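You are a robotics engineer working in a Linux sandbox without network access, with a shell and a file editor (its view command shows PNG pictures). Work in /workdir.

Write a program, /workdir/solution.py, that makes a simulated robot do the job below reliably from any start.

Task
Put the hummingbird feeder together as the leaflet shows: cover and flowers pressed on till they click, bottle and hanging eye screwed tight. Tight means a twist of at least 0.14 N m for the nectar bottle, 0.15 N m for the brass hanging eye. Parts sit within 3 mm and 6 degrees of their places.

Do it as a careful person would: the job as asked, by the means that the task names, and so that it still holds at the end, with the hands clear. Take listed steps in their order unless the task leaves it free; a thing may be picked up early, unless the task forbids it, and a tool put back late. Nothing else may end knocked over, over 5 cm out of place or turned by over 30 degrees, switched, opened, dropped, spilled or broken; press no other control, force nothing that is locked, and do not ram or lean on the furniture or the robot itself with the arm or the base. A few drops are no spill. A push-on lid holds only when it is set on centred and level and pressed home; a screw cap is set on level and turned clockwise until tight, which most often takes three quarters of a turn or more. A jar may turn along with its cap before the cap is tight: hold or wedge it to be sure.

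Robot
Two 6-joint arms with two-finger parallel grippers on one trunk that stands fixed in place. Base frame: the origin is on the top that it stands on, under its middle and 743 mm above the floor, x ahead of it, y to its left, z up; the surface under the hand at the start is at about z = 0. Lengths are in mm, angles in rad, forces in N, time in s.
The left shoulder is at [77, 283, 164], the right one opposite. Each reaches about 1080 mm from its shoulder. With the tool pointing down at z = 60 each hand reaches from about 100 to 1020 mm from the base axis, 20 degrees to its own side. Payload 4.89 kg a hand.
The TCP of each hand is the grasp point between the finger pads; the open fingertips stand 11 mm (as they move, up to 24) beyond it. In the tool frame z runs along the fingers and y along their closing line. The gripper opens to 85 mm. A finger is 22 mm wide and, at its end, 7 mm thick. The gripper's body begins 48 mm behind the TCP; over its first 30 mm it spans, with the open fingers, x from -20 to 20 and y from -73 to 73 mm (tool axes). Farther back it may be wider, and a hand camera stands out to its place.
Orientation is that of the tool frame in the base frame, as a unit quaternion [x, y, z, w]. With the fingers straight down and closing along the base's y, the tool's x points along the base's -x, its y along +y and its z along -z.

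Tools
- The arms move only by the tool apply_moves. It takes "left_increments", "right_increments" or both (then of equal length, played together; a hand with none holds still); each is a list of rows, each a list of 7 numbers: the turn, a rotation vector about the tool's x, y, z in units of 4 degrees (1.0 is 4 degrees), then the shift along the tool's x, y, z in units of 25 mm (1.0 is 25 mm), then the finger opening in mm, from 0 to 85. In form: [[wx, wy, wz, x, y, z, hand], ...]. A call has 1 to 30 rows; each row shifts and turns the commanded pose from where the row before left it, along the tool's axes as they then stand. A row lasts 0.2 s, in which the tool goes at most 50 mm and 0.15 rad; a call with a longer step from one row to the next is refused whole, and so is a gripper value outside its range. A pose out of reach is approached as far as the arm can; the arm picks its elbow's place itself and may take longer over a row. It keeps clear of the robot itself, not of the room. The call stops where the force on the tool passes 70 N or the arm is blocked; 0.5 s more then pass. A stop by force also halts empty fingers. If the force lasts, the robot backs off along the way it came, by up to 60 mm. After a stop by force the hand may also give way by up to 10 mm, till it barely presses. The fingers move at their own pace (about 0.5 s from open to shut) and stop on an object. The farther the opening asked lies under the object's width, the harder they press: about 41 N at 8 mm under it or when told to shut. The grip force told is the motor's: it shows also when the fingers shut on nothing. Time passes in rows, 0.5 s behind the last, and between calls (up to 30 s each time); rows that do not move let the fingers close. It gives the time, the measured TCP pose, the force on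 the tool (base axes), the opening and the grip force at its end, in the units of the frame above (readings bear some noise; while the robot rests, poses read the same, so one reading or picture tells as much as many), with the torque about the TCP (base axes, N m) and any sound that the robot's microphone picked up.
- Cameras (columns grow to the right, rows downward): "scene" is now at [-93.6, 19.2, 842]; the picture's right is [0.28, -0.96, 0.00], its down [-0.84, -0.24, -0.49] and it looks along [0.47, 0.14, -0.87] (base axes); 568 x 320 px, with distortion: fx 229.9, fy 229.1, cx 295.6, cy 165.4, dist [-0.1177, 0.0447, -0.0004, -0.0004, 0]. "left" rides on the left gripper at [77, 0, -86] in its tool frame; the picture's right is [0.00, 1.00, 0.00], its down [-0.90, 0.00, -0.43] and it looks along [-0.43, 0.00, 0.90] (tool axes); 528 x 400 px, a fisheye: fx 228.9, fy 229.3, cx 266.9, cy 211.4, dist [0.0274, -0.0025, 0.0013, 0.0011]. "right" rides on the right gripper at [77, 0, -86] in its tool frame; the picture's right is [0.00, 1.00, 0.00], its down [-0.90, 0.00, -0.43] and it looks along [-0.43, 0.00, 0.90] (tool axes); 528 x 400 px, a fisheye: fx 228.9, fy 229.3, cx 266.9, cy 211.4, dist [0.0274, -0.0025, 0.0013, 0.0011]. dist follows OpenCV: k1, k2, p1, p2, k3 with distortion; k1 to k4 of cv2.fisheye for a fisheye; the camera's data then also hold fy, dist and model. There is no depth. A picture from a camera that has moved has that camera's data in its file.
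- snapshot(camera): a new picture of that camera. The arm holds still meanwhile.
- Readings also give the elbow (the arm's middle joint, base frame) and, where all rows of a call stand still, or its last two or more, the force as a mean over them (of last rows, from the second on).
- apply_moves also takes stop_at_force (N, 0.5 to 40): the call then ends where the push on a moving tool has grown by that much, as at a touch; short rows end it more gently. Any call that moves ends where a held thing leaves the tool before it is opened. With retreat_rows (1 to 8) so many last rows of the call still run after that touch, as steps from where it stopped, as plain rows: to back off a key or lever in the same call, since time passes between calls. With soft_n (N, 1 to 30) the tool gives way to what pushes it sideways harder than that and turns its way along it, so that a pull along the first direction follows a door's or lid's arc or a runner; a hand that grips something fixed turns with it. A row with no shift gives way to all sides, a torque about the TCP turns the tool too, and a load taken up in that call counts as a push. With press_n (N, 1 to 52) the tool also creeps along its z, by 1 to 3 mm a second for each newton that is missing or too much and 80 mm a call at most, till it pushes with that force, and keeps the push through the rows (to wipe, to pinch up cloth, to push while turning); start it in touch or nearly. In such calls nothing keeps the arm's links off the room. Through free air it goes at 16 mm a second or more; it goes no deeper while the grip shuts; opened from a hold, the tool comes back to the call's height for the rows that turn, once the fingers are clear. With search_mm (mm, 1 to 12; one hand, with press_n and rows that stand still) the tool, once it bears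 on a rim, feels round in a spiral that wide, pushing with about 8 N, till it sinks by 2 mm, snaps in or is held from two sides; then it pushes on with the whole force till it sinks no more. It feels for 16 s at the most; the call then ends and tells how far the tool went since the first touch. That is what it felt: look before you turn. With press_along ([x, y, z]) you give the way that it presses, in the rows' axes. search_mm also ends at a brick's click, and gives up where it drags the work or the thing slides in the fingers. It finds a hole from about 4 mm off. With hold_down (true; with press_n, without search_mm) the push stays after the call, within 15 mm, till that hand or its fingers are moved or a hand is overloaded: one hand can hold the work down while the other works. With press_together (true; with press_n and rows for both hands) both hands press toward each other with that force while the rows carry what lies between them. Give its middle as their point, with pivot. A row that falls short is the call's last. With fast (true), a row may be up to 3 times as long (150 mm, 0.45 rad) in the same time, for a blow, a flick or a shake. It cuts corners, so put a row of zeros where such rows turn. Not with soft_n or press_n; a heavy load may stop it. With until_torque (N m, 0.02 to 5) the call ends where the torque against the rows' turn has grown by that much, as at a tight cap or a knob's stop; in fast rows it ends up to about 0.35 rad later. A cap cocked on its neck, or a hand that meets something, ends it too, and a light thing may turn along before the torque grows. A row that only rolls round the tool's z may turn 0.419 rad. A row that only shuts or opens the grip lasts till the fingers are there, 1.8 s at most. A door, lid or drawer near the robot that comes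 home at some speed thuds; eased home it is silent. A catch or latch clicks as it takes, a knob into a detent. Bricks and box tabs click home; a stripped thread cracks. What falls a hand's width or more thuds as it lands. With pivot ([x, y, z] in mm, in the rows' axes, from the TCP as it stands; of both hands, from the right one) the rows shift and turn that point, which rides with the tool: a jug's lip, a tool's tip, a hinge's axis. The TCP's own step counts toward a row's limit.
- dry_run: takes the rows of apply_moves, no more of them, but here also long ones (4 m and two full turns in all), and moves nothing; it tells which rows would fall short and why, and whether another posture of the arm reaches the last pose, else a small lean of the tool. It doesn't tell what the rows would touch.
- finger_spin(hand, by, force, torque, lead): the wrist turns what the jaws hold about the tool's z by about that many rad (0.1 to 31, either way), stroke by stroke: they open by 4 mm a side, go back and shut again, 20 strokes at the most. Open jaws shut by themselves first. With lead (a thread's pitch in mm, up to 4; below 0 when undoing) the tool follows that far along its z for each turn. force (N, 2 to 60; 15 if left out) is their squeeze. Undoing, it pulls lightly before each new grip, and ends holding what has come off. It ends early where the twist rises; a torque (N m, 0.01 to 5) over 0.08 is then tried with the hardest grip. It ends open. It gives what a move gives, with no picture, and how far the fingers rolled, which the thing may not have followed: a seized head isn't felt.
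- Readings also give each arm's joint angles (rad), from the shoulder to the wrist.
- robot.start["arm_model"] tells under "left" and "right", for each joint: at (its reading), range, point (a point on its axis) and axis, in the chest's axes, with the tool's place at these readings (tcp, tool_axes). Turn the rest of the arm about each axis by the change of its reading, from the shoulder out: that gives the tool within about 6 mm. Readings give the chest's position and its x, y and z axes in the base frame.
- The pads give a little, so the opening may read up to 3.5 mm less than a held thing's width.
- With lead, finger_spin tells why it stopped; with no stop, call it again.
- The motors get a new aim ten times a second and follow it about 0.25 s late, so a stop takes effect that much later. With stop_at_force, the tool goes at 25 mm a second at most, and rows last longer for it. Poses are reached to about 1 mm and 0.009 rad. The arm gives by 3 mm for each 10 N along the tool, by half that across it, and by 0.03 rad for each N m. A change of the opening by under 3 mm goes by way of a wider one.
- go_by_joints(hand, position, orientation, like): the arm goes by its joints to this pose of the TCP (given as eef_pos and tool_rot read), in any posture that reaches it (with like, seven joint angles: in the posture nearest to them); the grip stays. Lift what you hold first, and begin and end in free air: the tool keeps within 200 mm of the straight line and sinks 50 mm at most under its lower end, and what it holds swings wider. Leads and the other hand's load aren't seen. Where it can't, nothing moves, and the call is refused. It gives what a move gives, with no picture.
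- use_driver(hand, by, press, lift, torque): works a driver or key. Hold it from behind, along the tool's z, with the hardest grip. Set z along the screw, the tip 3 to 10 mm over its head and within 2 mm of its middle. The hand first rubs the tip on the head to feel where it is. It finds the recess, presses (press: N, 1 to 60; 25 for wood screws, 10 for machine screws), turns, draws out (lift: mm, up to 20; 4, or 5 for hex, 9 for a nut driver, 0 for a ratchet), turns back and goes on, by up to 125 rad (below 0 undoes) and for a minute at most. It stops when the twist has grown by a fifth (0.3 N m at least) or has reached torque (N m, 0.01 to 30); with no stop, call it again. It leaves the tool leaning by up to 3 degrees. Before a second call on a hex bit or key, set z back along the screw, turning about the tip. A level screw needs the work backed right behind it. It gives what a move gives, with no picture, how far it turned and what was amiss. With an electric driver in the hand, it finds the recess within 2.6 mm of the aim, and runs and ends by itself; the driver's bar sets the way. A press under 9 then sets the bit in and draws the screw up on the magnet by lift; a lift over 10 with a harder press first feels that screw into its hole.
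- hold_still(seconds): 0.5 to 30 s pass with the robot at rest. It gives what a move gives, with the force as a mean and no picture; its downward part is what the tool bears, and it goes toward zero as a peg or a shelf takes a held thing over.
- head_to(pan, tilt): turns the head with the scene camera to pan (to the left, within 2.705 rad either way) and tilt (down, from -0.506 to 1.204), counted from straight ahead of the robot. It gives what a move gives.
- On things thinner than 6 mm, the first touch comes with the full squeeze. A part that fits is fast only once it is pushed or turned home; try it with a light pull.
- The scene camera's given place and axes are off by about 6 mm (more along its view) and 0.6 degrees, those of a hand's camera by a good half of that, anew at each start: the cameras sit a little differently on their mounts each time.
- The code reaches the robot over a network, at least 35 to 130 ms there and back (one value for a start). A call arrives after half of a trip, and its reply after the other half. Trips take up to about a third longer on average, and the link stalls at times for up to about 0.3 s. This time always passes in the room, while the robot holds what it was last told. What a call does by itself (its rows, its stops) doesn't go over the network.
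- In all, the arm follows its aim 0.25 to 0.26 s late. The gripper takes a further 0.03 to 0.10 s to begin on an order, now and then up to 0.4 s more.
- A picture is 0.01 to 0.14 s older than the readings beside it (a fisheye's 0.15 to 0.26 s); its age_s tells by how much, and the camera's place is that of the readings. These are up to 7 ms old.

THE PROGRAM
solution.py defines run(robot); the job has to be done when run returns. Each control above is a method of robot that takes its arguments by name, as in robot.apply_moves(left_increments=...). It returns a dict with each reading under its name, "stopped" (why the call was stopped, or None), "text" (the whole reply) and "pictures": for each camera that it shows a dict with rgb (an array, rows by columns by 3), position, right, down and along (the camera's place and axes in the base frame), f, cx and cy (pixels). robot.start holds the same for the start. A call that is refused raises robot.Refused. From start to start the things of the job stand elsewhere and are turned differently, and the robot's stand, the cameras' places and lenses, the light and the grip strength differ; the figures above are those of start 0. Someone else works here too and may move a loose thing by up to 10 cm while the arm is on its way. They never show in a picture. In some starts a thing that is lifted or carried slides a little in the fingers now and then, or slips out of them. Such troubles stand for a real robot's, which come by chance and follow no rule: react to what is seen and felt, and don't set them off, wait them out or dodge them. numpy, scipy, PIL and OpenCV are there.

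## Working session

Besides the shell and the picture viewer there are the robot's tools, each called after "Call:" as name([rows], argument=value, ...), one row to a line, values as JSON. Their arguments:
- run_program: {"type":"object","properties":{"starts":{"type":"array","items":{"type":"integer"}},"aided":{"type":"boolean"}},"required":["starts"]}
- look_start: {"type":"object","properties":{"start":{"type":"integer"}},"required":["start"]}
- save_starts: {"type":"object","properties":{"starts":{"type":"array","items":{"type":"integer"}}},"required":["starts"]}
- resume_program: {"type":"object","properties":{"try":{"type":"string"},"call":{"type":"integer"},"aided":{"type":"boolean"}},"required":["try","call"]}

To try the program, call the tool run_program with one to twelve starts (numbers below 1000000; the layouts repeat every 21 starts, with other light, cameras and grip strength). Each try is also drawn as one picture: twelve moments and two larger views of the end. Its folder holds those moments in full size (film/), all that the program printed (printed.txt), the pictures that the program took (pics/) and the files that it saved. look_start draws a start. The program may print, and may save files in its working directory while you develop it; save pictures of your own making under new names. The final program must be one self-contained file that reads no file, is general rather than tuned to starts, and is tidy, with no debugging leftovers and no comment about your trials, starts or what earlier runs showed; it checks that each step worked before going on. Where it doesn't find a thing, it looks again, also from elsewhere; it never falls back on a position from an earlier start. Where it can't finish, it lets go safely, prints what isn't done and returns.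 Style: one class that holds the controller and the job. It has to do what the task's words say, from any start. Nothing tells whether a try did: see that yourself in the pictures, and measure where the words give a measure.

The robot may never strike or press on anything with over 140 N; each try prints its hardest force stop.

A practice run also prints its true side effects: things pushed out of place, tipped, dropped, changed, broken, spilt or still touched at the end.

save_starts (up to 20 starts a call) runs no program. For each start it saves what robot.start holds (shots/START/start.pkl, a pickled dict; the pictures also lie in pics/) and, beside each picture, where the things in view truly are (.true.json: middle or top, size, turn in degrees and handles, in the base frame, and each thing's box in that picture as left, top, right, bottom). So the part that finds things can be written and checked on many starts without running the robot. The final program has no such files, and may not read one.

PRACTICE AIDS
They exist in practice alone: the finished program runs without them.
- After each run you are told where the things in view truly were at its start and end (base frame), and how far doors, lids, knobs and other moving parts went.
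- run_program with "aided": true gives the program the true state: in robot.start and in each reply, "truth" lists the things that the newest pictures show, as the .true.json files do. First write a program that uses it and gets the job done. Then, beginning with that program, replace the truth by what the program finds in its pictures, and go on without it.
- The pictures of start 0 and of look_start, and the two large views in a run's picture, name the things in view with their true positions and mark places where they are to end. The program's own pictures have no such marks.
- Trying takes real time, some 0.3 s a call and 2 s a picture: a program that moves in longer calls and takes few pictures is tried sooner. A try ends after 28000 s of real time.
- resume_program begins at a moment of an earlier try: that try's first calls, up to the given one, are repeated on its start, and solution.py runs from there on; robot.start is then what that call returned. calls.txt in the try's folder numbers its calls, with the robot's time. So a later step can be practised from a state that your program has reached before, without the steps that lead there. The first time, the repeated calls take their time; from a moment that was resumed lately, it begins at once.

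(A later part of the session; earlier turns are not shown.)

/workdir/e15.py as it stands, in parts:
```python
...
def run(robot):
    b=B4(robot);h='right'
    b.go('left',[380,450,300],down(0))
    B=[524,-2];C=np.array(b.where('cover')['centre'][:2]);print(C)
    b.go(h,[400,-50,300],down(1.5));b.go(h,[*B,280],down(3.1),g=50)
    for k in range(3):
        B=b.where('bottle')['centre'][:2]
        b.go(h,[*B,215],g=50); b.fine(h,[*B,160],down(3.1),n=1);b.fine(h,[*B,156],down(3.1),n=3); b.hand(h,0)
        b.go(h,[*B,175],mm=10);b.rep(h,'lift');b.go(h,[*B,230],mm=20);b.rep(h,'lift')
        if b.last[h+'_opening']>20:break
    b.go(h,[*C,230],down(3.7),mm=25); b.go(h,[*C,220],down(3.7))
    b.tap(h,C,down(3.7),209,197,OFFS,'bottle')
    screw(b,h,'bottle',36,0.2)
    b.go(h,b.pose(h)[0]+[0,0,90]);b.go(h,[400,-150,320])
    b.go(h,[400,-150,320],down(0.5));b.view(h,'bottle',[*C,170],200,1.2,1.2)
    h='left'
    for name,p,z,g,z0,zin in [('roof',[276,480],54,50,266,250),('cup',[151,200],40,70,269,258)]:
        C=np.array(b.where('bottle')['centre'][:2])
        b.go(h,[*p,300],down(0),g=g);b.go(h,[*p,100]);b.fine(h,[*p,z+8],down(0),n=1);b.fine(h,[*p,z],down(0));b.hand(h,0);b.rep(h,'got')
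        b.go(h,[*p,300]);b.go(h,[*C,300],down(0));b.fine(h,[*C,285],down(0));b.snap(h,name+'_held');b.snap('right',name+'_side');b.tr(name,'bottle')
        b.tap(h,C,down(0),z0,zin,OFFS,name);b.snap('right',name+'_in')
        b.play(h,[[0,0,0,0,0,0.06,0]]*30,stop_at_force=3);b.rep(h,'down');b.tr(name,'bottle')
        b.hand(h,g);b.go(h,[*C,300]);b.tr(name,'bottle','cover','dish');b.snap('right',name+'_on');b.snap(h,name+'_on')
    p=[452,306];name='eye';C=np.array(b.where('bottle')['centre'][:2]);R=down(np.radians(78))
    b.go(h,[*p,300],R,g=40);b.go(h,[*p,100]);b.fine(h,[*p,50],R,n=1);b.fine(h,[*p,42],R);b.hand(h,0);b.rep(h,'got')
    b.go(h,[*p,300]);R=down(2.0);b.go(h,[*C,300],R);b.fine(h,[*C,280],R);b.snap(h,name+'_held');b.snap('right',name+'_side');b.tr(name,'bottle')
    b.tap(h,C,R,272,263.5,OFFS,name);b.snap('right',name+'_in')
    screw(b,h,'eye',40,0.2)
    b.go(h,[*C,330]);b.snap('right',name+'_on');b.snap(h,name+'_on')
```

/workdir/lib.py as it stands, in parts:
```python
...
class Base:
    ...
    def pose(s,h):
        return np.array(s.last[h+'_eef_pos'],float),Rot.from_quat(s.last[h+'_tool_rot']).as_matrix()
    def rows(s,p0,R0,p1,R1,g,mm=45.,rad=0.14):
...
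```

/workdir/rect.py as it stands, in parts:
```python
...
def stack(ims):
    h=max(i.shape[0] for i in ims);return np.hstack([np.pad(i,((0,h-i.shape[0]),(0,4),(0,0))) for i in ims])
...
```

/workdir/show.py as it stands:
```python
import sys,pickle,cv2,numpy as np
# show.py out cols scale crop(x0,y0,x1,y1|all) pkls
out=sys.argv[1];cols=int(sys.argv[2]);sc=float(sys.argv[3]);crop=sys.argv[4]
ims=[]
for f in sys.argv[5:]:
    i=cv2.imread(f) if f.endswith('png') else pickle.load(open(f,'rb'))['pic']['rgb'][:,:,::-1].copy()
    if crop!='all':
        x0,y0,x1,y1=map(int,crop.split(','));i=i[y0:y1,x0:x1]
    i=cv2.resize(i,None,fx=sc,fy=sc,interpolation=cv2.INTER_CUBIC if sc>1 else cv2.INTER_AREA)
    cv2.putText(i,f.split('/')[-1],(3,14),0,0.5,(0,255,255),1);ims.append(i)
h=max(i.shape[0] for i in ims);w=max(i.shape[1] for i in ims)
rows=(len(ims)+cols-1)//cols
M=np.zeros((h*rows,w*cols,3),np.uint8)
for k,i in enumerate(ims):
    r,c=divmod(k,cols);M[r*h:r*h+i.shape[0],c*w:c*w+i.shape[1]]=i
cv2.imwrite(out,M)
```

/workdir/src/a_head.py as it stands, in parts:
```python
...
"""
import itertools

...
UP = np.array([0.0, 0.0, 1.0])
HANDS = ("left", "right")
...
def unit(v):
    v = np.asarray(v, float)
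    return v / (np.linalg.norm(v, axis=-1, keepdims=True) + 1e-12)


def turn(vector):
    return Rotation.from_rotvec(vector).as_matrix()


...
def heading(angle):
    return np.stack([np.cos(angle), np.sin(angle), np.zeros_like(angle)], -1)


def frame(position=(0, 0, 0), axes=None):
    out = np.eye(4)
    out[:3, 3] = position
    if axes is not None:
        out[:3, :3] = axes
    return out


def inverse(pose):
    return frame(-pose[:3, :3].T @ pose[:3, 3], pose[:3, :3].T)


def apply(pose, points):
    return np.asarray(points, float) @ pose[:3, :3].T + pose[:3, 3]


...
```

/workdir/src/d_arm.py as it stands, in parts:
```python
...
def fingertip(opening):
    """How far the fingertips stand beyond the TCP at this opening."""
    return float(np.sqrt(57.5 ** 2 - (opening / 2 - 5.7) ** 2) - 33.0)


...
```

View /workdir/v/a.png

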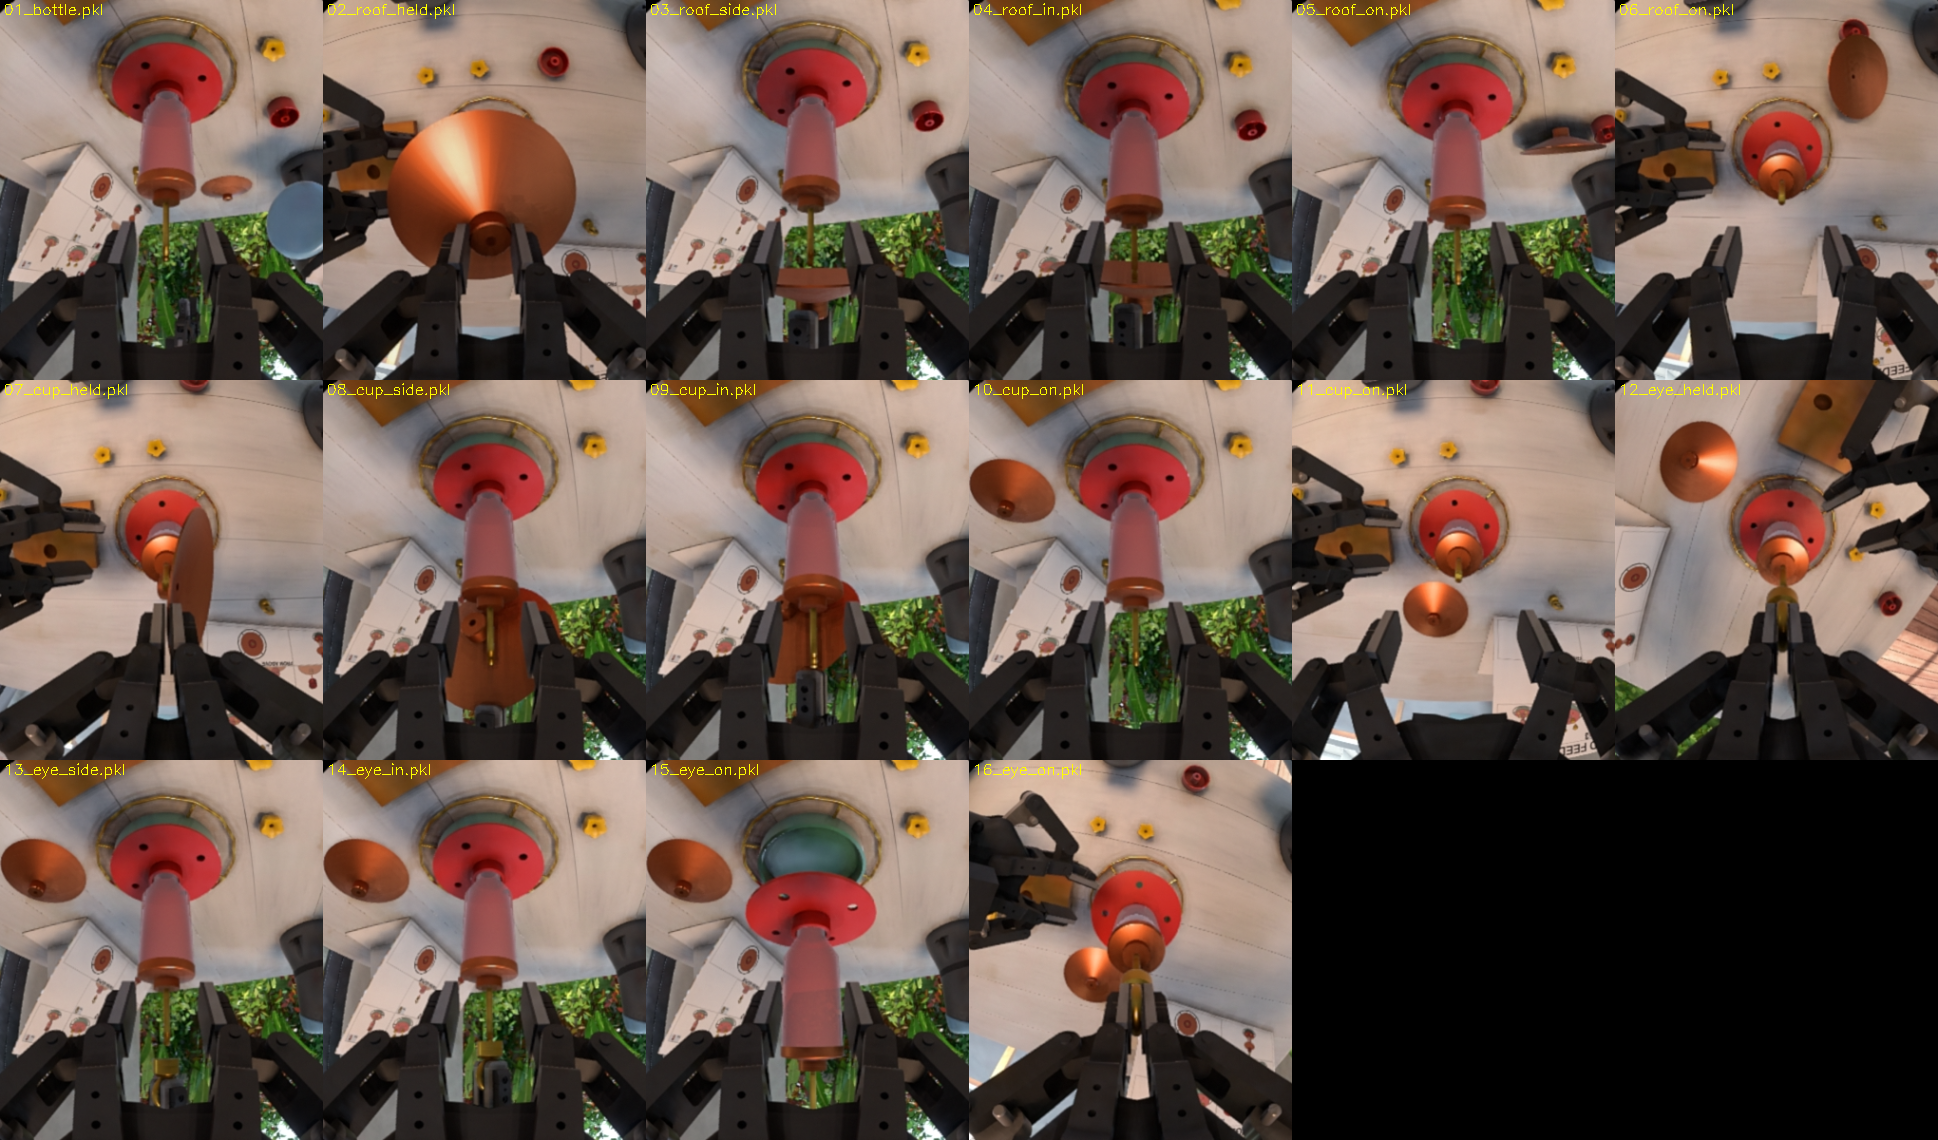

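```bash
cd /workdir
ls runs/005_start0/*.pkl runs/007_start0/*.pkl runs/009_start4/*.pkl runs/009_start7/*.pkl | xargs -n1 basename | tr '\n' ' '; python3 show.py v/a.png 6 3 214,160,320,266 runs/009_start4/*.pkl runs/009_start7/*.pkl
```

```text
01_cover.pkl 02_cover.pkl 03_cover.pkl 04_eye.pkl 05_eye.pkl 06_roof.pkl 07_roof.pkl 08_cup.pkl 09_cup.pkl 10_dish.pkl 11_dish.pkl 12_flower.pkl 13_flower.pkl 14_flower.pkl 15_block.pkl 16_block.pkl 17_bottle.pkl 18_bottle.pkl 01_none.pkl 02_cover_open.pkl 03_cover_held.pkl 04_cover_side.pkl 05_cover_under.pkl 06_roof_open.pkl 07_roof_held.pkl 08_roof_side.pkl 09_roof_under.pkl 10_eye_open.pkl 11_eye_held.pkl 12_eye_side.pkl 13_eye_under.pkl 14_none.pkl 15_flower_open.pkl 16_flower_held.pkl 17_flower_side.pkl 18_flower_under.pkl 01_ud.pkl 02_ud.pkl 03_cup.pkl 04_cup.pkl 05_hand.pkl 06_hand.pkl 01_fl.pkl 02_fl.pkl 03_fl.pkl 04_fl.pkl 05_fl.pkl 06_fl.pkl 07_fl.pkl 08_fl.pkl 
```

View /workdir/v/a.png

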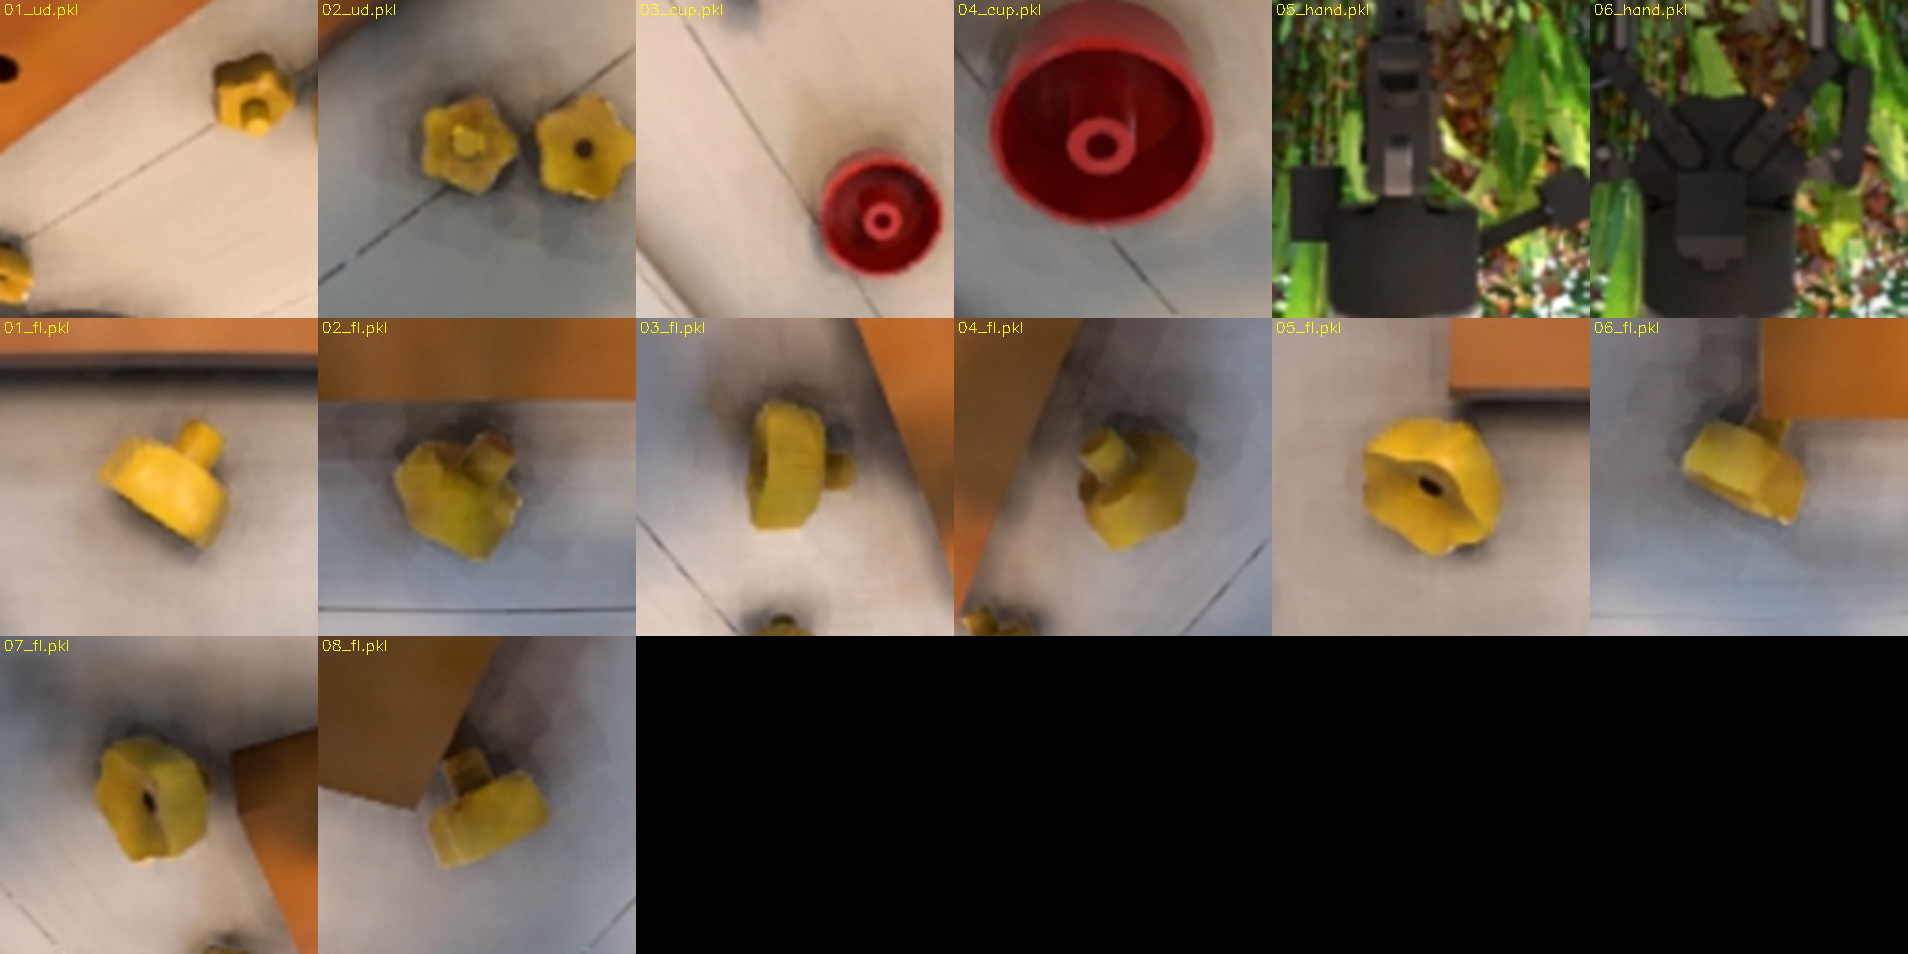

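```bash
cd /workdir && python3 - <<'E'
import pickle,cv2,numpy as np
def crop(f,box,s):
    i=pickle.load(open(f,'rb'))['pic']['rgb'][:,:,::-1];x0,y0,x1,y1=box
    i=cv2.resize(i[y0:y1,x0:x1],None,fx=s,fy=s,interpolation=cv2.INTER_CUBIC)
    o=np.zeros((500,640,3),np.uint8);o[:min(500,i.shape[0]),:min(640,i.shape[1])]=i[:500,:640];return o
R='runs/005_start0/'
a=[crop(R+'10_dish.pkl',(130,90,410,330),2.2),crop(R+'11_dish.pkl',(130,90,410,330),2.2),crop('runs/008_start0/03_side.pkl',(140,110,400,310),2.45),
crop(R+'07_roof.pkl',(150,120,390,300),2.6),crop('runs/007_start0/09_roof_under.pkl',(130,90,410,330),2.2),crop('runs/019_start0/01_bottle.pkl',(150,20,380,290),1.85)]
cv2.imwrite('v/a.png',np.vstack([np.hstack(a[:3]),np.hstack(a[3:])]))
E
ls runs/004_start0; cat rect.py
```

```text
01_left.pkl
02_left.pkl
03_left.pkl
04_left.pkl
05_left.pkl
calls.txt
film
film.png
pics
printed.txt
solution.py
from meas import *
def rect(f,c,w,z0,z1,s):
    p=cam_of(pickle.load(open(f,'rb'))['pic']);c=np.array([c[0],c[1],0.])
    d=c-p['C'];e=np.array([d[1],-d[0],0]);e/=np.linalg.norm(e)
    X,Z=np.meshgrid(np.arange(-w,w,1/s),np.arange(z1,z0,-1/s))
    im=samp(p['rgb'],project(p,c+X[...,None]*e+Z[...,None]*[0,0,1]))[:,:,::-1].copy()
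    ov=im.copy()
    for x in range(-w//10*10,w,10):cv2.line(ov,(int((x+w)*s),0),(int((x+w)*s),im.shape[0]),(255,255,0),1)
    for z in range(z0//10*10,z1,10):cv2.line(ov,(0,int((z1-z)*s)),(im.shape[1],int((z1-z)*s)),(255,255,0),1);cv2.putText(im,str(z),(0,int((z1-z)*s)),0,.4,(255,255,255))
    cv2.putText(im,f'h{p["C"][2]:.0f} d{np.hypot(*d[:2]):.0f}',(30,12),0,.45,(255,255,255))
    return cv2.addWeighted(im,.8,ov,.2,0)
def stack(ims):
    h=max(i.shape[0] for i in ims);return np.hstack([np.pad(i,((0,h-i.shape[0]),(0,4),(0,0))) for i in ims])
if __name__=='__main__':
    a=stack([rect('runs/005_start0/17_bottle.pkl',(524,-1.5),40,-10,200,4),rect('runs/005_start0/18_bottle.pkl',(524,-1.5),40,-10,200,4)])
    b=np.vstack([rect('runs/007_start0/04_cover_side.pkl',(378.3,132.1),80,205,260,5),rect('runs/007_start0/08_roof_side.pkl',(381.3,127.6),80,185,245,5)])
    c=stack([rect('runs/007_start0/12_eye_side.pkl',(379.6,129),25,205,240,7),rect('runs/004_start0/05_left.pkl',(452,306),25,-10,55,4)])
    b=np.vstack([b,np.pad(c,((0,0),(0,b.shape[1]-c.shape[1]),(0,0)))])
    cv2.imwrite('v/a.png',stack([a,b]))
```

View /workdir/v/a.png

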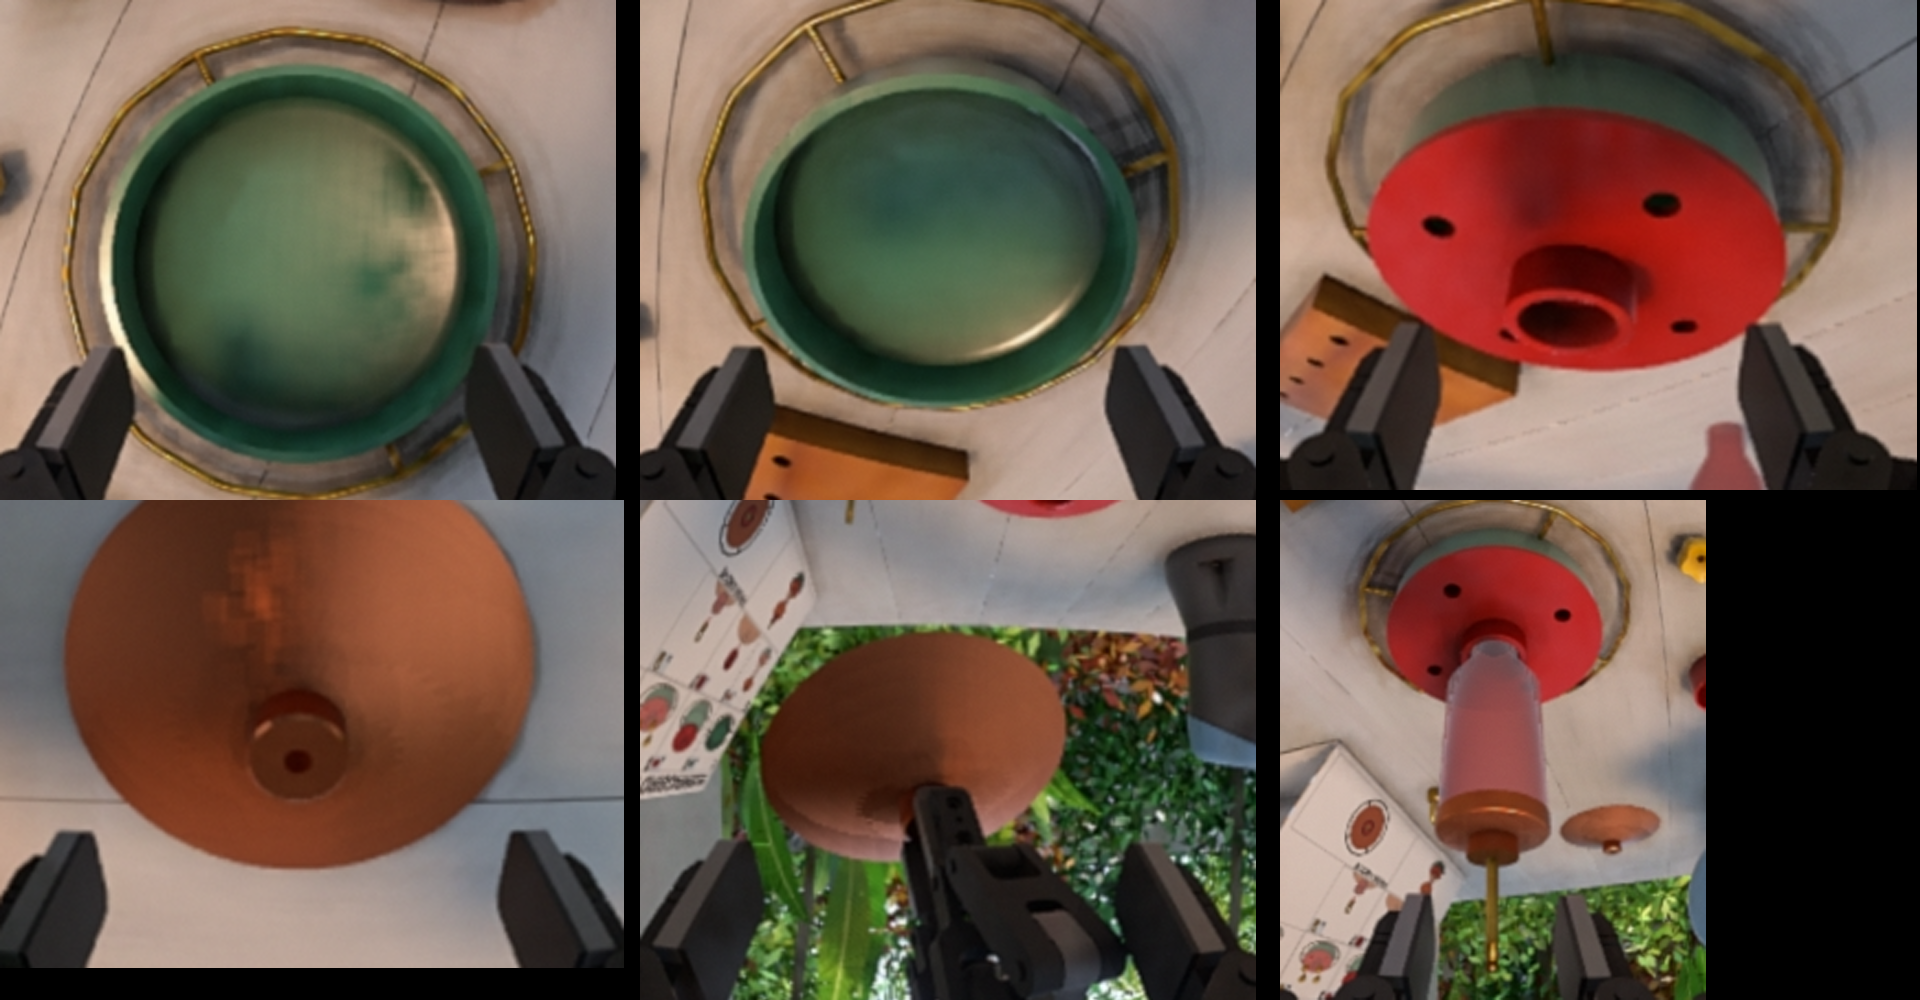

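```bash
cd /workdir && cat > src/b_parts.py <<'E'


# ---------------------------------------------------------------- shapes

def circle(radius, height, count=None, centre=(0, 0)):
    """Points and tangents of a level circle."""
    angles = np.linspace(0, 2 * np.pi, count or int(np.clip(radius * 2.5, 14, 100)), endpoint=False)
    return radius * heading(angles) + [*centre, height], heading(angles + np.pi / 2)


def wire(corners, step=5.0):
    """Points and tangents along straight pieces, the corners left out."""
    points, tangents = [], []
    for a, b in zip(corners[:-1], corners[1:]):
        count = max(1, int(np.linalg.norm(b - a) / step))
        points.append(a + (np.arange(count)[:, None] + 0.5) / count * (b - a))
        tangents.append(np.tile(unit(b - a), (count, 1)))
    return np.vstack(points), np.vstack(tangents)


PERCH = 88.5 * heading(np.arange(17) * np.pi / 8) + 8 * UP
SPOKES = [np.outer([67, 85], heading(np.pi / 4 + k * np.pi / 2)) + 8 * UP for k in range(4)]
HOLES = 46.0 * heading(np.arange(4) * np.pi / 2) + 10.5 * UP
RING = tuple(a[:, [0, 2, 1]] + [0, 0, z] for a, z in zip(circle(12.5, 0, 28), (29.5, 0)))

# Each part is a profile (radius, height) turned about its z axis, with its foot at z = 0.
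# creases: circles that show as edges; tubes: (points, tangents, radius); bulk: the profile to keep clear of.
SHAPES = {
    "dish": dict(colour="green", profile=[(0, 0), (62, 0), (64, 30), (60.5, 30), (58, 3), (0, 3)],
                 creases=[(64, 30), (60.5, 30)], bulk=[(0, 0), (91, 0), (91, 11), (64, 11), (64, 30), (0, 30)],
                 tubes=[(*wire(PERCH, 8), 2.0)] + [(*wire(spoke, 3), 2.0) for spoke in SPOKES]),
    "cover": dict(colour="red", profile=[(0, 0), (60, 0), (60, 7), (66.5, 7), (66.5, 10.5), (19.5, 10.5), (19.5, 27),
                                         (14.5, 27), (14.5, 10.5), (0, 10.5)],
                  creases=[(66.5, 10.5), (19.5, 27), (14.5, 27)], holes=[circle(4.8, h[2], 16, h[:2]) for h in HOLES]),
    "flower": dict(colour="yellow", profile=[(0, 0), (4, 0), (4, 9), (11.5, 9), (13.3, 14), (13.3, 21), (2.7, 17), (0, 17)],
                   creases=[(4, 0), (11.5, 9), (13.3, 21), (2.7, 17)], lobes=0.08),
    "bottle": dict(colour="pink", profile=[(0, 0), (13, 0), (13, 16), (26.5, 40), (26.5, 120), (27.5, 120), (27.5, 130),
                                           (12, 130), (12, 140), (3, 140), (3, 192), (0, 192)],
                   creases=[(27.5, 120), (27.5, 130), (12, 140), (3, 192)]),
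    "roof": dict(colour="copper", profile=[(0, 18), (12, 18), (70, 0), (71, 0), (71, 1.5), (13, 21), (13, 35), (0, 35)],
                 creases=[(71, 1), (13, 35), (3.5, 35)]),
    "cup": dict(colour="red", profile=[(0, 0), (24, 0), (24, 28), (22, 28), (22, 2), (7, 2), (7, 28), (0, 28)],
                creases=[(24, 0), (24, 28), (22, 28), (7, 28), (3.4, 28)]),
    "eye": dict(colour="brass", profile=[(0, 0), (11, 0), (11, 12), (4, 12), (4, 15), (0, 15)],
                creases=[(11, 0), (11, 12)], bulk=[(0, 0), (11, 0), (15.5, 24), (15.5, 35), (7, 45), (0, 45)],
                tubes=[(*RING, 3.0)]),
}
BLOCK = np.array([90.0, 60.0, 10.0])
LEAFLET = np.array([210.0, 96.0, 265.0])
CELL, BORDER = 0.25, 30.0


@functools.cache
def distance_table(kind, bulky):
    shape = SHAPES[kind]
    profile = np.array(shape.get("bulk", shape["profile"]) if bulky else shape["profile"], float)
    size = np.ceil((profile.max(0) + [BORDER, 2 * BORDER]) / CELL).astype(int)
    solid = np.zeros(size[::-1], np.uint8)
    cv2.fillPoly(solid, [np.round((profile + [0, BORDER]) / CELL).astype(np.int32)], 1)
    outside, inside = (cv2.distanceTransform(side, cv2.DIST_L2, cv2.DIST_MASK_PRECISE) for side in (1 - solid, solid))
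    return (outside - np.maximum(inside - 1, 0)) * CELL


def lobed(kind, points):
    """Factor by which the flower's five petals stretch the radius at these points."""
    petals = np.cos(5 * np.arctan2(points[..., 1], points[..., 0])) * (np.hypot(points[..., 0], points[..., 1]) > 7)
    return 1 + SHAPES[kind].get("lobes", 0) * petals


def distance_to(kind, points, bulky=True):
    """Signed distance of points, given in the thing's own frame, from its surface."""
    if kind == "block":
        beyond = abs(points - BLOCK[2] * UP) - BLOCK
        return np.linalg.norm(np.maximum(beyond, 0), axis=-1) + np.minimum(beyond.max(-1), 0)
    if kind == "leaflet":
        slope = (abs(points[..., 1]) * LEAFLET[2] + (points[..., 2] - LEAFLET[2]) * LEAFLET[1]) / np.hypot(*LEAFLET[1:])
        return np.maximum.reduce([slope, abs(points[..., 0]) - LEAFLET[0], points[..., 2] - LEAFLET[2]])
    table = distance_table(kind, bulky)
    radius = np.hypot(points[..., 0], points[..., 1])
    if "lobes" in SHAPES[kind]:
        radius = radius / lobed(kind, points)
    across, up = radius / CELL, (points[..., 2] + BORDER) / CELL
    column, row = np.minimum(across, table.shape[1] - 1), np.clip(up, 0, table.shape[0] - 1)
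    return table[(row + 0.5).astype(int), (column + 0.5).astype(int)] + np.hypot(across - column, up - row) * CELL * 0.8


def with_petals(kind, points):
    return points * (1 + (lobed(kind, points)[..., None] - 1) * [1, 1, 0])


@functools.cache
def solids(kind):
    """Convex pieces of a thing, each as its colour and a cloud of points."""
    if kind == "block":
        corners = np.array([[1, 1, 0], [-1, 1, 0], [-1, -1, 0], [1, -1, 0], [1, 1, 0]]) * BLOCK
        rim = np.vstack([wire(corners, 30)[0], corners])
        return [("wood", np.vstack([rim, rim + 2 * BLOCK[2] * UP]))]
    shape, pieces = SHAPES[kind], []
    for low, high in zip(shape["profile"][:-1], shape["profile"][1:]):
        if high[1] > low[1]:
            colour = shape["colour"] if kind != "bottle" or low[1] < 120 else "copper" if low[1] < 140 else "brass"
            pieces.append((colour, with_petals(kind, np.vstack([circle(*end, 20)[0] for end in (low, high)]))))
    if kind == "eye":
        beads = RING[0][::2, None] + 3.0 * np.vstack([np.eye(3), -np.eye(3)])
        pieces += [("brass", np.vstack(pair)) for pair in zip(beads, np.roll(beads, 1, 0))]
    return pieces


def edges_of(kind, camera):
    """Points and tangents of all edges and outlines as seen from this point of the part's frame."""
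    shape = SHAPES[kind]
    curves = [circle(*crease) for crease in shape["creases"]] + shape.get("holes", [])
    away, towards = np.hypot(camera[0], camera[1]) + 1e-6, np.arctan2(camera[1], camera[0])
    for (r0, z0), (r1, z1) in zip(shape["profile"][:-1], shape["profile"][1:]):
        cosine = (r0 + (r1 - r0) * (camera[2] - z0) / (z1 - z0)) / away if z1 - z0 > 4 else 1
        for side in (-1, 1) if abs(cosine) < 1 else ():
            outward = heading(towards + side * np.arccos(cosine))
            curves.append(wire([r0 * outward + z0 * UP, r1 * outward + z1 * UP], 3.0))
    for points, tangents, radius in shape.get("tubes", []):
        across = radius * unit(np.cross(tangents, camera - points))
        curves += [(points + across, tangents), (points - across, tangents)]
    points, tangents = (np.vstack(part) for part in zip(*curves))
    if "lobes" in shape:
        points, tangents = with_petals(kind, points), with_petals(kind, points + 0.01 * tangents) - with_petals(kind, points)
    return points, unit(tangents)
E
sed -i 's/^import itertools/import functools\nimport itertools/' src/a_head.py
cat > src/c_camera.py <<'E'


# ---------------------------------------------------------------- cameras

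def nudge(step):
    """The frame of a small shift and turn."""
    return frame(step[:3], turn(step[3:]))


def project(view, points, pose=None):
    """Pixels of points given in the base frame, for the view's own camera pose or another."""
    local = apply(inverse(view["pose"] if pose is None else pose), points)
    k, radius = view["dist"], np.hypot(local[..., 0], local[..., 1]) + 1e-9
    angle = np.arctan2(radius, local[..., 2])
    if view["hand"]:
        scaled = angle * (1 + k[0] * angle ** 2 + k[1] * angle ** 4 + k[2] * angle ** 6 + k[3] * angle ** 8)
    else:
        flat = np.tan(np.minimum(angle, 1.1))
        scaled = flat * (1 + k[0] * flat ** 2 + k[1] * flat ** 4)
    return local[..., :2] * (scaled / radius)[..., None] * view["focal"] + view["centre"]


def rays(view, pixels):
    """Directions in the base frame along which these pixels look."""
    offset = (np.asarray(pixels, float) - view["centre"]) / view["focal"]
    radius = np.linalg.norm(offset, axis=-1) + 1e-9
    angles = np.linspace(0, 1.7 if view["hand"] else 1.1, 400)
    fan = project(view, np.stack([np.sin(angles), 0 * angles, np.cos(angles)], -1), np.eye(4))
    angle = np.interp(radius, (fan[:, 0] - view["centre"][0]) / view["focal"][0], angles)
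    return np.concatenate([offset * (np.sin(angle) / radius)[..., None], np.cos(angle)[..., None]], -1) @ view["pose"][:3, :3].T


def at_height(view, pixels, height):
    direction = rays(view, pixels)
    return view["pose"][:3, 3] + direction * ((height - view["pose"][2, 3]) / np.minimum(direction[..., 2:], -1e-3))


def sample(image, pixels):
    grid = np.asarray(pixels, np.float32).reshape(-1, pixels.shape[-2], 2)
    return cv2.remap(image, grid, None, cv2.INTER_LINEAR).reshape(pixels.shape[:-1] + image.shape[2:])


def behind_fingers(view, points):
    """Which points the gripper hides from its own camera."""
    hidden = np.zeros(points.shape[:-1], bool)
    if not view["hand"]:
        return hidden
    half, tip = view["opening"] / 2, fingertip(view["opening"])
    boxes = [([-12, half + 1, tip - 40], [12, half + 9, tip + 1]), ([-15, half + 2, tip - 62], [15, half + 21, tip - 28]),
             ([-20, half - 2, -75], [20, half + 30, tip - 45]), ([-25, 0, -110], [25, 60, -47])]
    start = apply(inverse(view["tool"]), view["pose"][:3, 3])
    span = apply(inverse(view["tool"]), points) - start + 1e-9
    for (low, high), side in itertools.product(boxes, ([1, 1, 1], [1, -1, 1])):
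        a, b = (np.multiply(low, side) - start) / span, (np.multiply(high, side) - start) / span
        enter, leave = np.minimum(a, b).max(-1), np.maximum(a, b).min(-1)
        hidden |= (enter < leave) & (enter < 1) & (leave > 0)
    return hidden


def make_view(picture, hand=None, tool=None, opening=None, correction=np.eye(4)):
    axes = Rotation.from_matrix(np.array([picture[key] for key in ("right", "down", "along")], float).T).as_matrix()
    view = dict(given=frame(picture["position"], axes), hand=hand, tool=tool, opening=opening, dist=picture["dist"],
                focal=np.array([picture["f"], picture["fy"]]), centre=np.array([picture["cx"], picture["cy"]]))
    view["pose"] = view["given"] @ correction
    view["rgb"] = np.asarray(picture["rgb"], np.float32)
    rows, columns = view["rgb"].shape[:2]
    pixels = np.stack(np.meshgrid(np.arange(0, columns, 2), np.arange(0, rows, 2)), -1) + 0.5
    direction = rays(view, pixels)
    free = ~behind_fingers(view, view["pose"][:3, 3] + 1000 * direction) & (direction @ axes[:, 2] > 0.42)
    view["free"] = cv2.resize(free.astype(np.float32), (columns, rows), interpolation=cv2.INTER_NEAREST)
    return view


def silhouette(view, kind, pose, colour=None, corner=(0, 0), size=None):
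    """Mask of a thing, or of its pieces of one colour, in the picture or in a window of it."""
    mask = np.zeros(view["rgb"].shape[:2] if size is None else size, np.uint8)
    for piece_colour, points in solids(kind):
        if colour in (None, piece_colour):
            pixels = np.round((project(view, apply(pose, points)) - corner) * 16).astype(np.int32)
            cv2.fillConvexPoly(mask, cv2.convexHull(pixels), 1, shift=4)
    return mask
E
cat > dev.py <<'E'
import pickle,json,glob,os,sys,time
for f in sorted(glob.glob('/workdir/src/*.py')): exec(compile(open(f).read(),f,'exec'))
np.set_printoptions(precision=2,suppress=True,linewidth=170)
HEIGHT=dict(dish=30,cover=27,flower=21,bottle=192,roof=35,cup=28,eye=45,block=20,leaflet=265)
def truth_things(ts):
    out=[]
    for t in ts:
        k=t['name'].split()[-1]
        c=np.array(t['centre'],float)
        z=c[2]-HEIGHT[k]/2
        out.append(dict(kind=k,pose=frame([c[0],c[1],0 if abs(z)<.8 else z],turn(UP*np.radians(t['yaw']))),tilt=t['tilt'],centre=c))
    return out
def view_from(pic,last,hand,corr=np.eye(4)):
    if hand=='scene':return make_view(pic)
    return make_view(pic,hand,frame(last[hand+'_eef_pos'],Rotation.from_quat(last[hand+'_tool_rot']).as_matrix()),last[hand+'_opening'],corr)
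def load(f,corr=np.eye(4)):
    d=pickle.load(open(f,'rb'));p=d['pic']
    hand=min(HANDS,key=lambda h:np.linalg.norm(np.subtract(d['last'][h+'_eef_pos'],p['position']))) if len(p['dist'])==4 else 'scene'
    v=view_from(p,d['last'],hand,corr);v['truth']=truth_things(d['truth'] or []);v['file']=f
    return v
def start_views(s):
    st=pickle.load(open(f'/workdir/shots/{s}/start.pkl','rb'));th={}
    for c in ['scene','left','right']:
        for t in json.load(open(f'/workdir/shots/{s}/pics/000_{c}.true.json'))['things']: th[(t['name'],tuple(t['centre']))]=t
    return [view_from(st['pictures'][c],st,c) for c in ['scene','left','right']],truth_things(th.values())
def bgr(v): return np.clip(v['rgb'][:,:,::-1],0,255).astype(np.uint8)
def grid(ims,cols,out='/workdir/v/a.png'):
    h=max(i.shape[0] for i in ims);w=max(i.shape[1] for i in ims);rows=(len(ims)+cols-1)//cols
    M=np.zeros((h*rows,w*cols,3),np.uint8)
    for k,i in enumerate(ims):
        r,c=divmod(k,cols);M[r*h:r*h+i.shape[0],c*w:c*w+i.shape[1]]=i
    cv2.imwrite(out,M)
E
python3 - <<'E'
exec(open('/workdir/dev.py').read())
ims=[]
for f in ['runs/005_start0/10_dish.pkl','runs/007_start0/03_cover_held.pkl','runs/007_start0/07_roof_held.pkl','runs/007_start0/11_eye_held.pkl','runs/013_start0/02_after.pkl','runs/018_start0/07_cup_held.pkl']:
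    t=time.time();v=load(f);print(time.time()-t,v['opening']);im=np.clip(bgr(v)*1.6,0,255).astype(np.uint8)
    cs,_=cv2.findContours(v['free'].astype(np.uint8),cv2.RETR_LIST,cv2.CHAIN_APPROX_NONE);cv2.drawContours(im,cs,-1,(0,255,0),1);ims.append(im)
grid(ims,3)
E
```

```text
0.10700321197509766 85.3
0.10295653343200684 39.0
0.10155701637268066 25.7
0.10119414329528809 6.1
0.10317254066467285 37.8
0.0995180606842041 48.1
```

View /workdir/v/a.png

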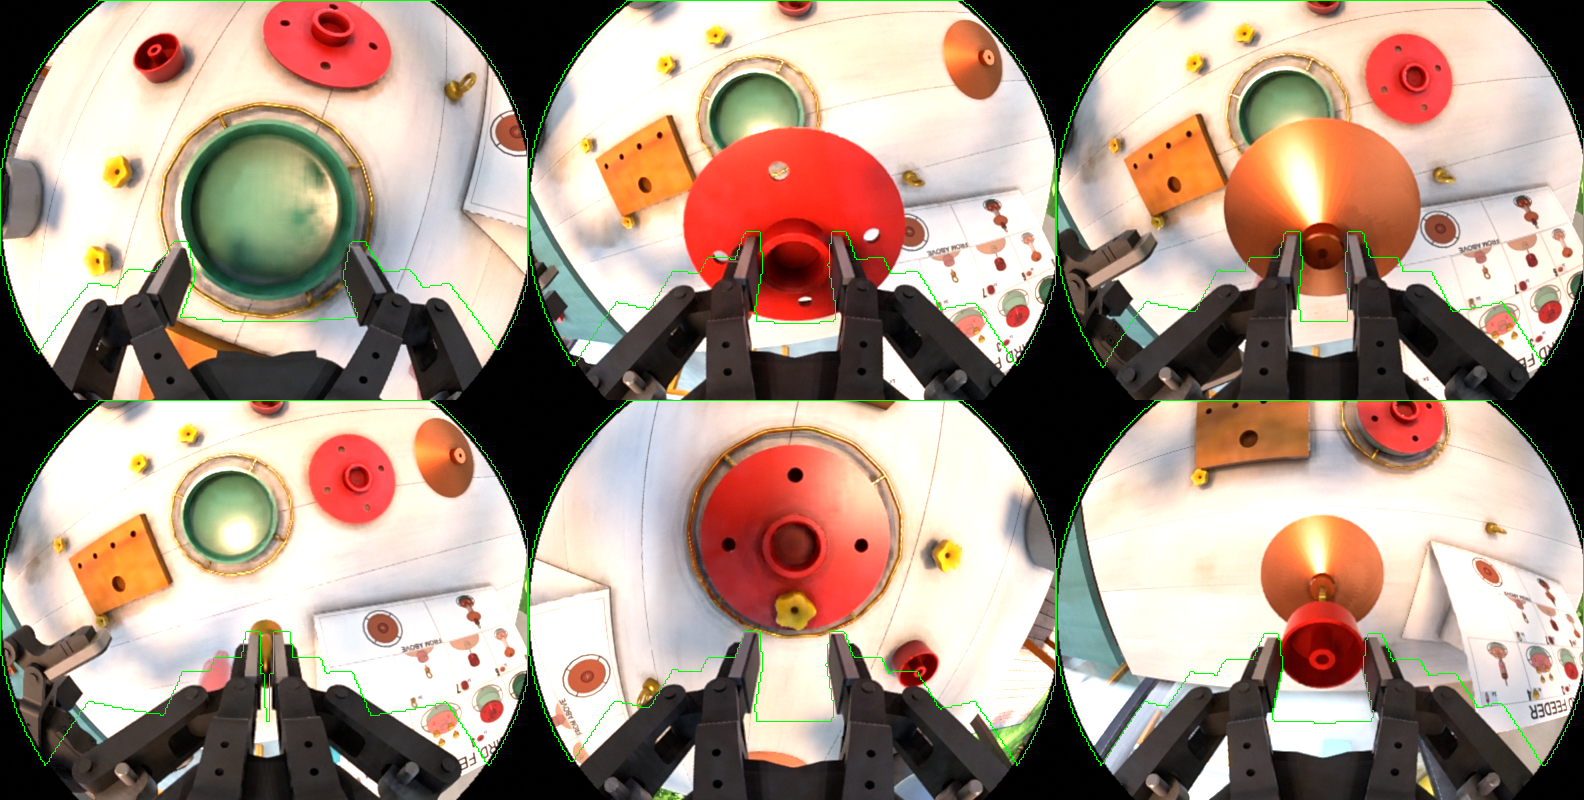

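```bash
cd /workdir && python3 - <<'E'
s=open('src/c_camera.py').read()
a=s.index("    boxes = [");b=s.index("    start = apply")
s=s[:a]+"""    boxes = [([-11.5, half + 0.5, tip - 40], [11.5, half + 9, tip + 1]), ([-14, half, tip - 62], [14, half + 14, tip - 33]),
             ([-20, half - 2, -75], [20, half + 28, tip - 55]), ([-20, 0, -110], [20, 60, -54])]
"""+s[b:]
open('src/c_camera.py','w').write(s)
E
cat > col.py <<'E'
exec(open('/workdir/dev.py').read())
def balance(v):
    X,Y=np.meshgrid(np.arange(120,520,8.),np.arange(-250,600,8.))
    P=np.stack([X,Y,0*X],-1);uv=project(v,P);c=sample(v['rgb'],uv)[sample(v['free'],uv)>.99]
    c=c[c.min(1)>40];l=np.log(c);ch=l-l.mean(1,keepdims=True)
    c=c[np.linalg.norm(ch,axis=1)<.35]
    return np.median(c,0)
D={};W=[]
for s in range(40):
    vs,th=start_views(s)
    for v in vs:
        w=balance(v);W.append(w);im=v['rgb']/w
        for t in th:
            if t['kind']=='leaflet' or t['tilt']:continue
            for col in {c for c,_ in solids(t['kind'])}:
                c=apply(t['pose'],[0,0,10]);
                if (unit(c-v['pose'][:3,3])@v['pose'][:3,2])<.5:continue
                if not v['hand'] and t['kind'] in('eye',):continue
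                m=silhouette(v,t['kind'],t['pose'],col)
                if t['kind']=='bottle' and col=='pink':m&=1-silhouette(v,'bottle',t['pose'],'copper')
                m=cv2.erode(m,np.ones((3,3),np.uint8))*v['free']>0
                p=im[m]
                if len(p):D.setdefault(t['kind']+':'+col,[]).append(p[np.random.choice(len(p),min(len(p),60),False)])
        if v['hand']:
            X,Y=np.meshgrid(np.arange(120,520,40.),np.arange(-250,600,40.));P=np.stack([X,Y,0*X],-1);uv=project(v,P)
            D.setdefault('table',[]).append(sample(im,uv)[sample(v['free'],uv)>.99])
W=np.array(W);print('white',np.percentile(W.mean(1),[0,10,50,90,100]),np.percentile(W[:,0]/W[:,2],[0,10,50,90,100]),np.percentile(W[:,1]/W[:,[0,2]].mean(1),[0,10,50,90,100]))
ims=[]
for k in sorted(D):
    p=np.vstack(D[k]).astype(np.float32);hsv=cv2.cvtColor(p[None],cv2.COLOR_RGB2HSV)[0];h=(hsv[:,0]+60)%360-60
    I=np.full((330,470,3),255,np.uint8)
    for x in range(-60,300,10):cv2.line(I,(int((x+60)*2),0),(int((x+60)*2),330),(225,225,225) if x%30 else (150,150,150),1)
    for y in range(0,11):cv2.line(I,(0,y*30+15),(470,y*30+15),(225,225,225) if y%5 else (150,150,150),1)
    for hh,ss,c in zip(h,hsv[:,1],p):cv2.circle(I,(int((hh+60)*2),int(315-ss*300)),1,tuple(int(x) for x in np.clip(c[::-1]*150,0,255)),-1)
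    cv2.putText(I,k,(250,30),0,.7,(0,0,0),2);ims.append(I)
    print(k,len(p),'V',np.percentile(hsv[:,2],[5,25,50,75,95]))
grid(ims,4)
E
python3 col.py
```

```text
white [110.8  143.85 169.71 203.58 235.82] [0.98 1.08 1.2  1.28 1.4 ] [0.94 0.96 0.98 1.   1.03]
block:wood 5280 V [0.46 0.85 0.94 1.   1.06]
bottle:brass 2169 V [0.21 0.55 0.65 0.84 1.15]
bottle:copper 5191 V [0.42 0.57 0.73 0.89 1.25]
bottle:pink 5031 V [0.64 0.71 0.76 0.81 0.97]
cover:red 4800 V [0.55 0.85 0.95 1.02 1.19]
cup:red 3780 V [0.31 0.46 0.62 0.86 1.16]
dish:green 5640 V [0.31 0.53 0.64 0.72 0.9 ]
eye:brass 2280 V [0.46 0.57 0.65 0.74 0.93]
flower:yellow 12737 V [0.58 0.87 1.02 1.11 1.21]
roof:copper 4080 V [0.46 0.72 0.91 1.08 1.43]
table 10520 V [0.4  0.84 0.99 1.05 1.16]
```

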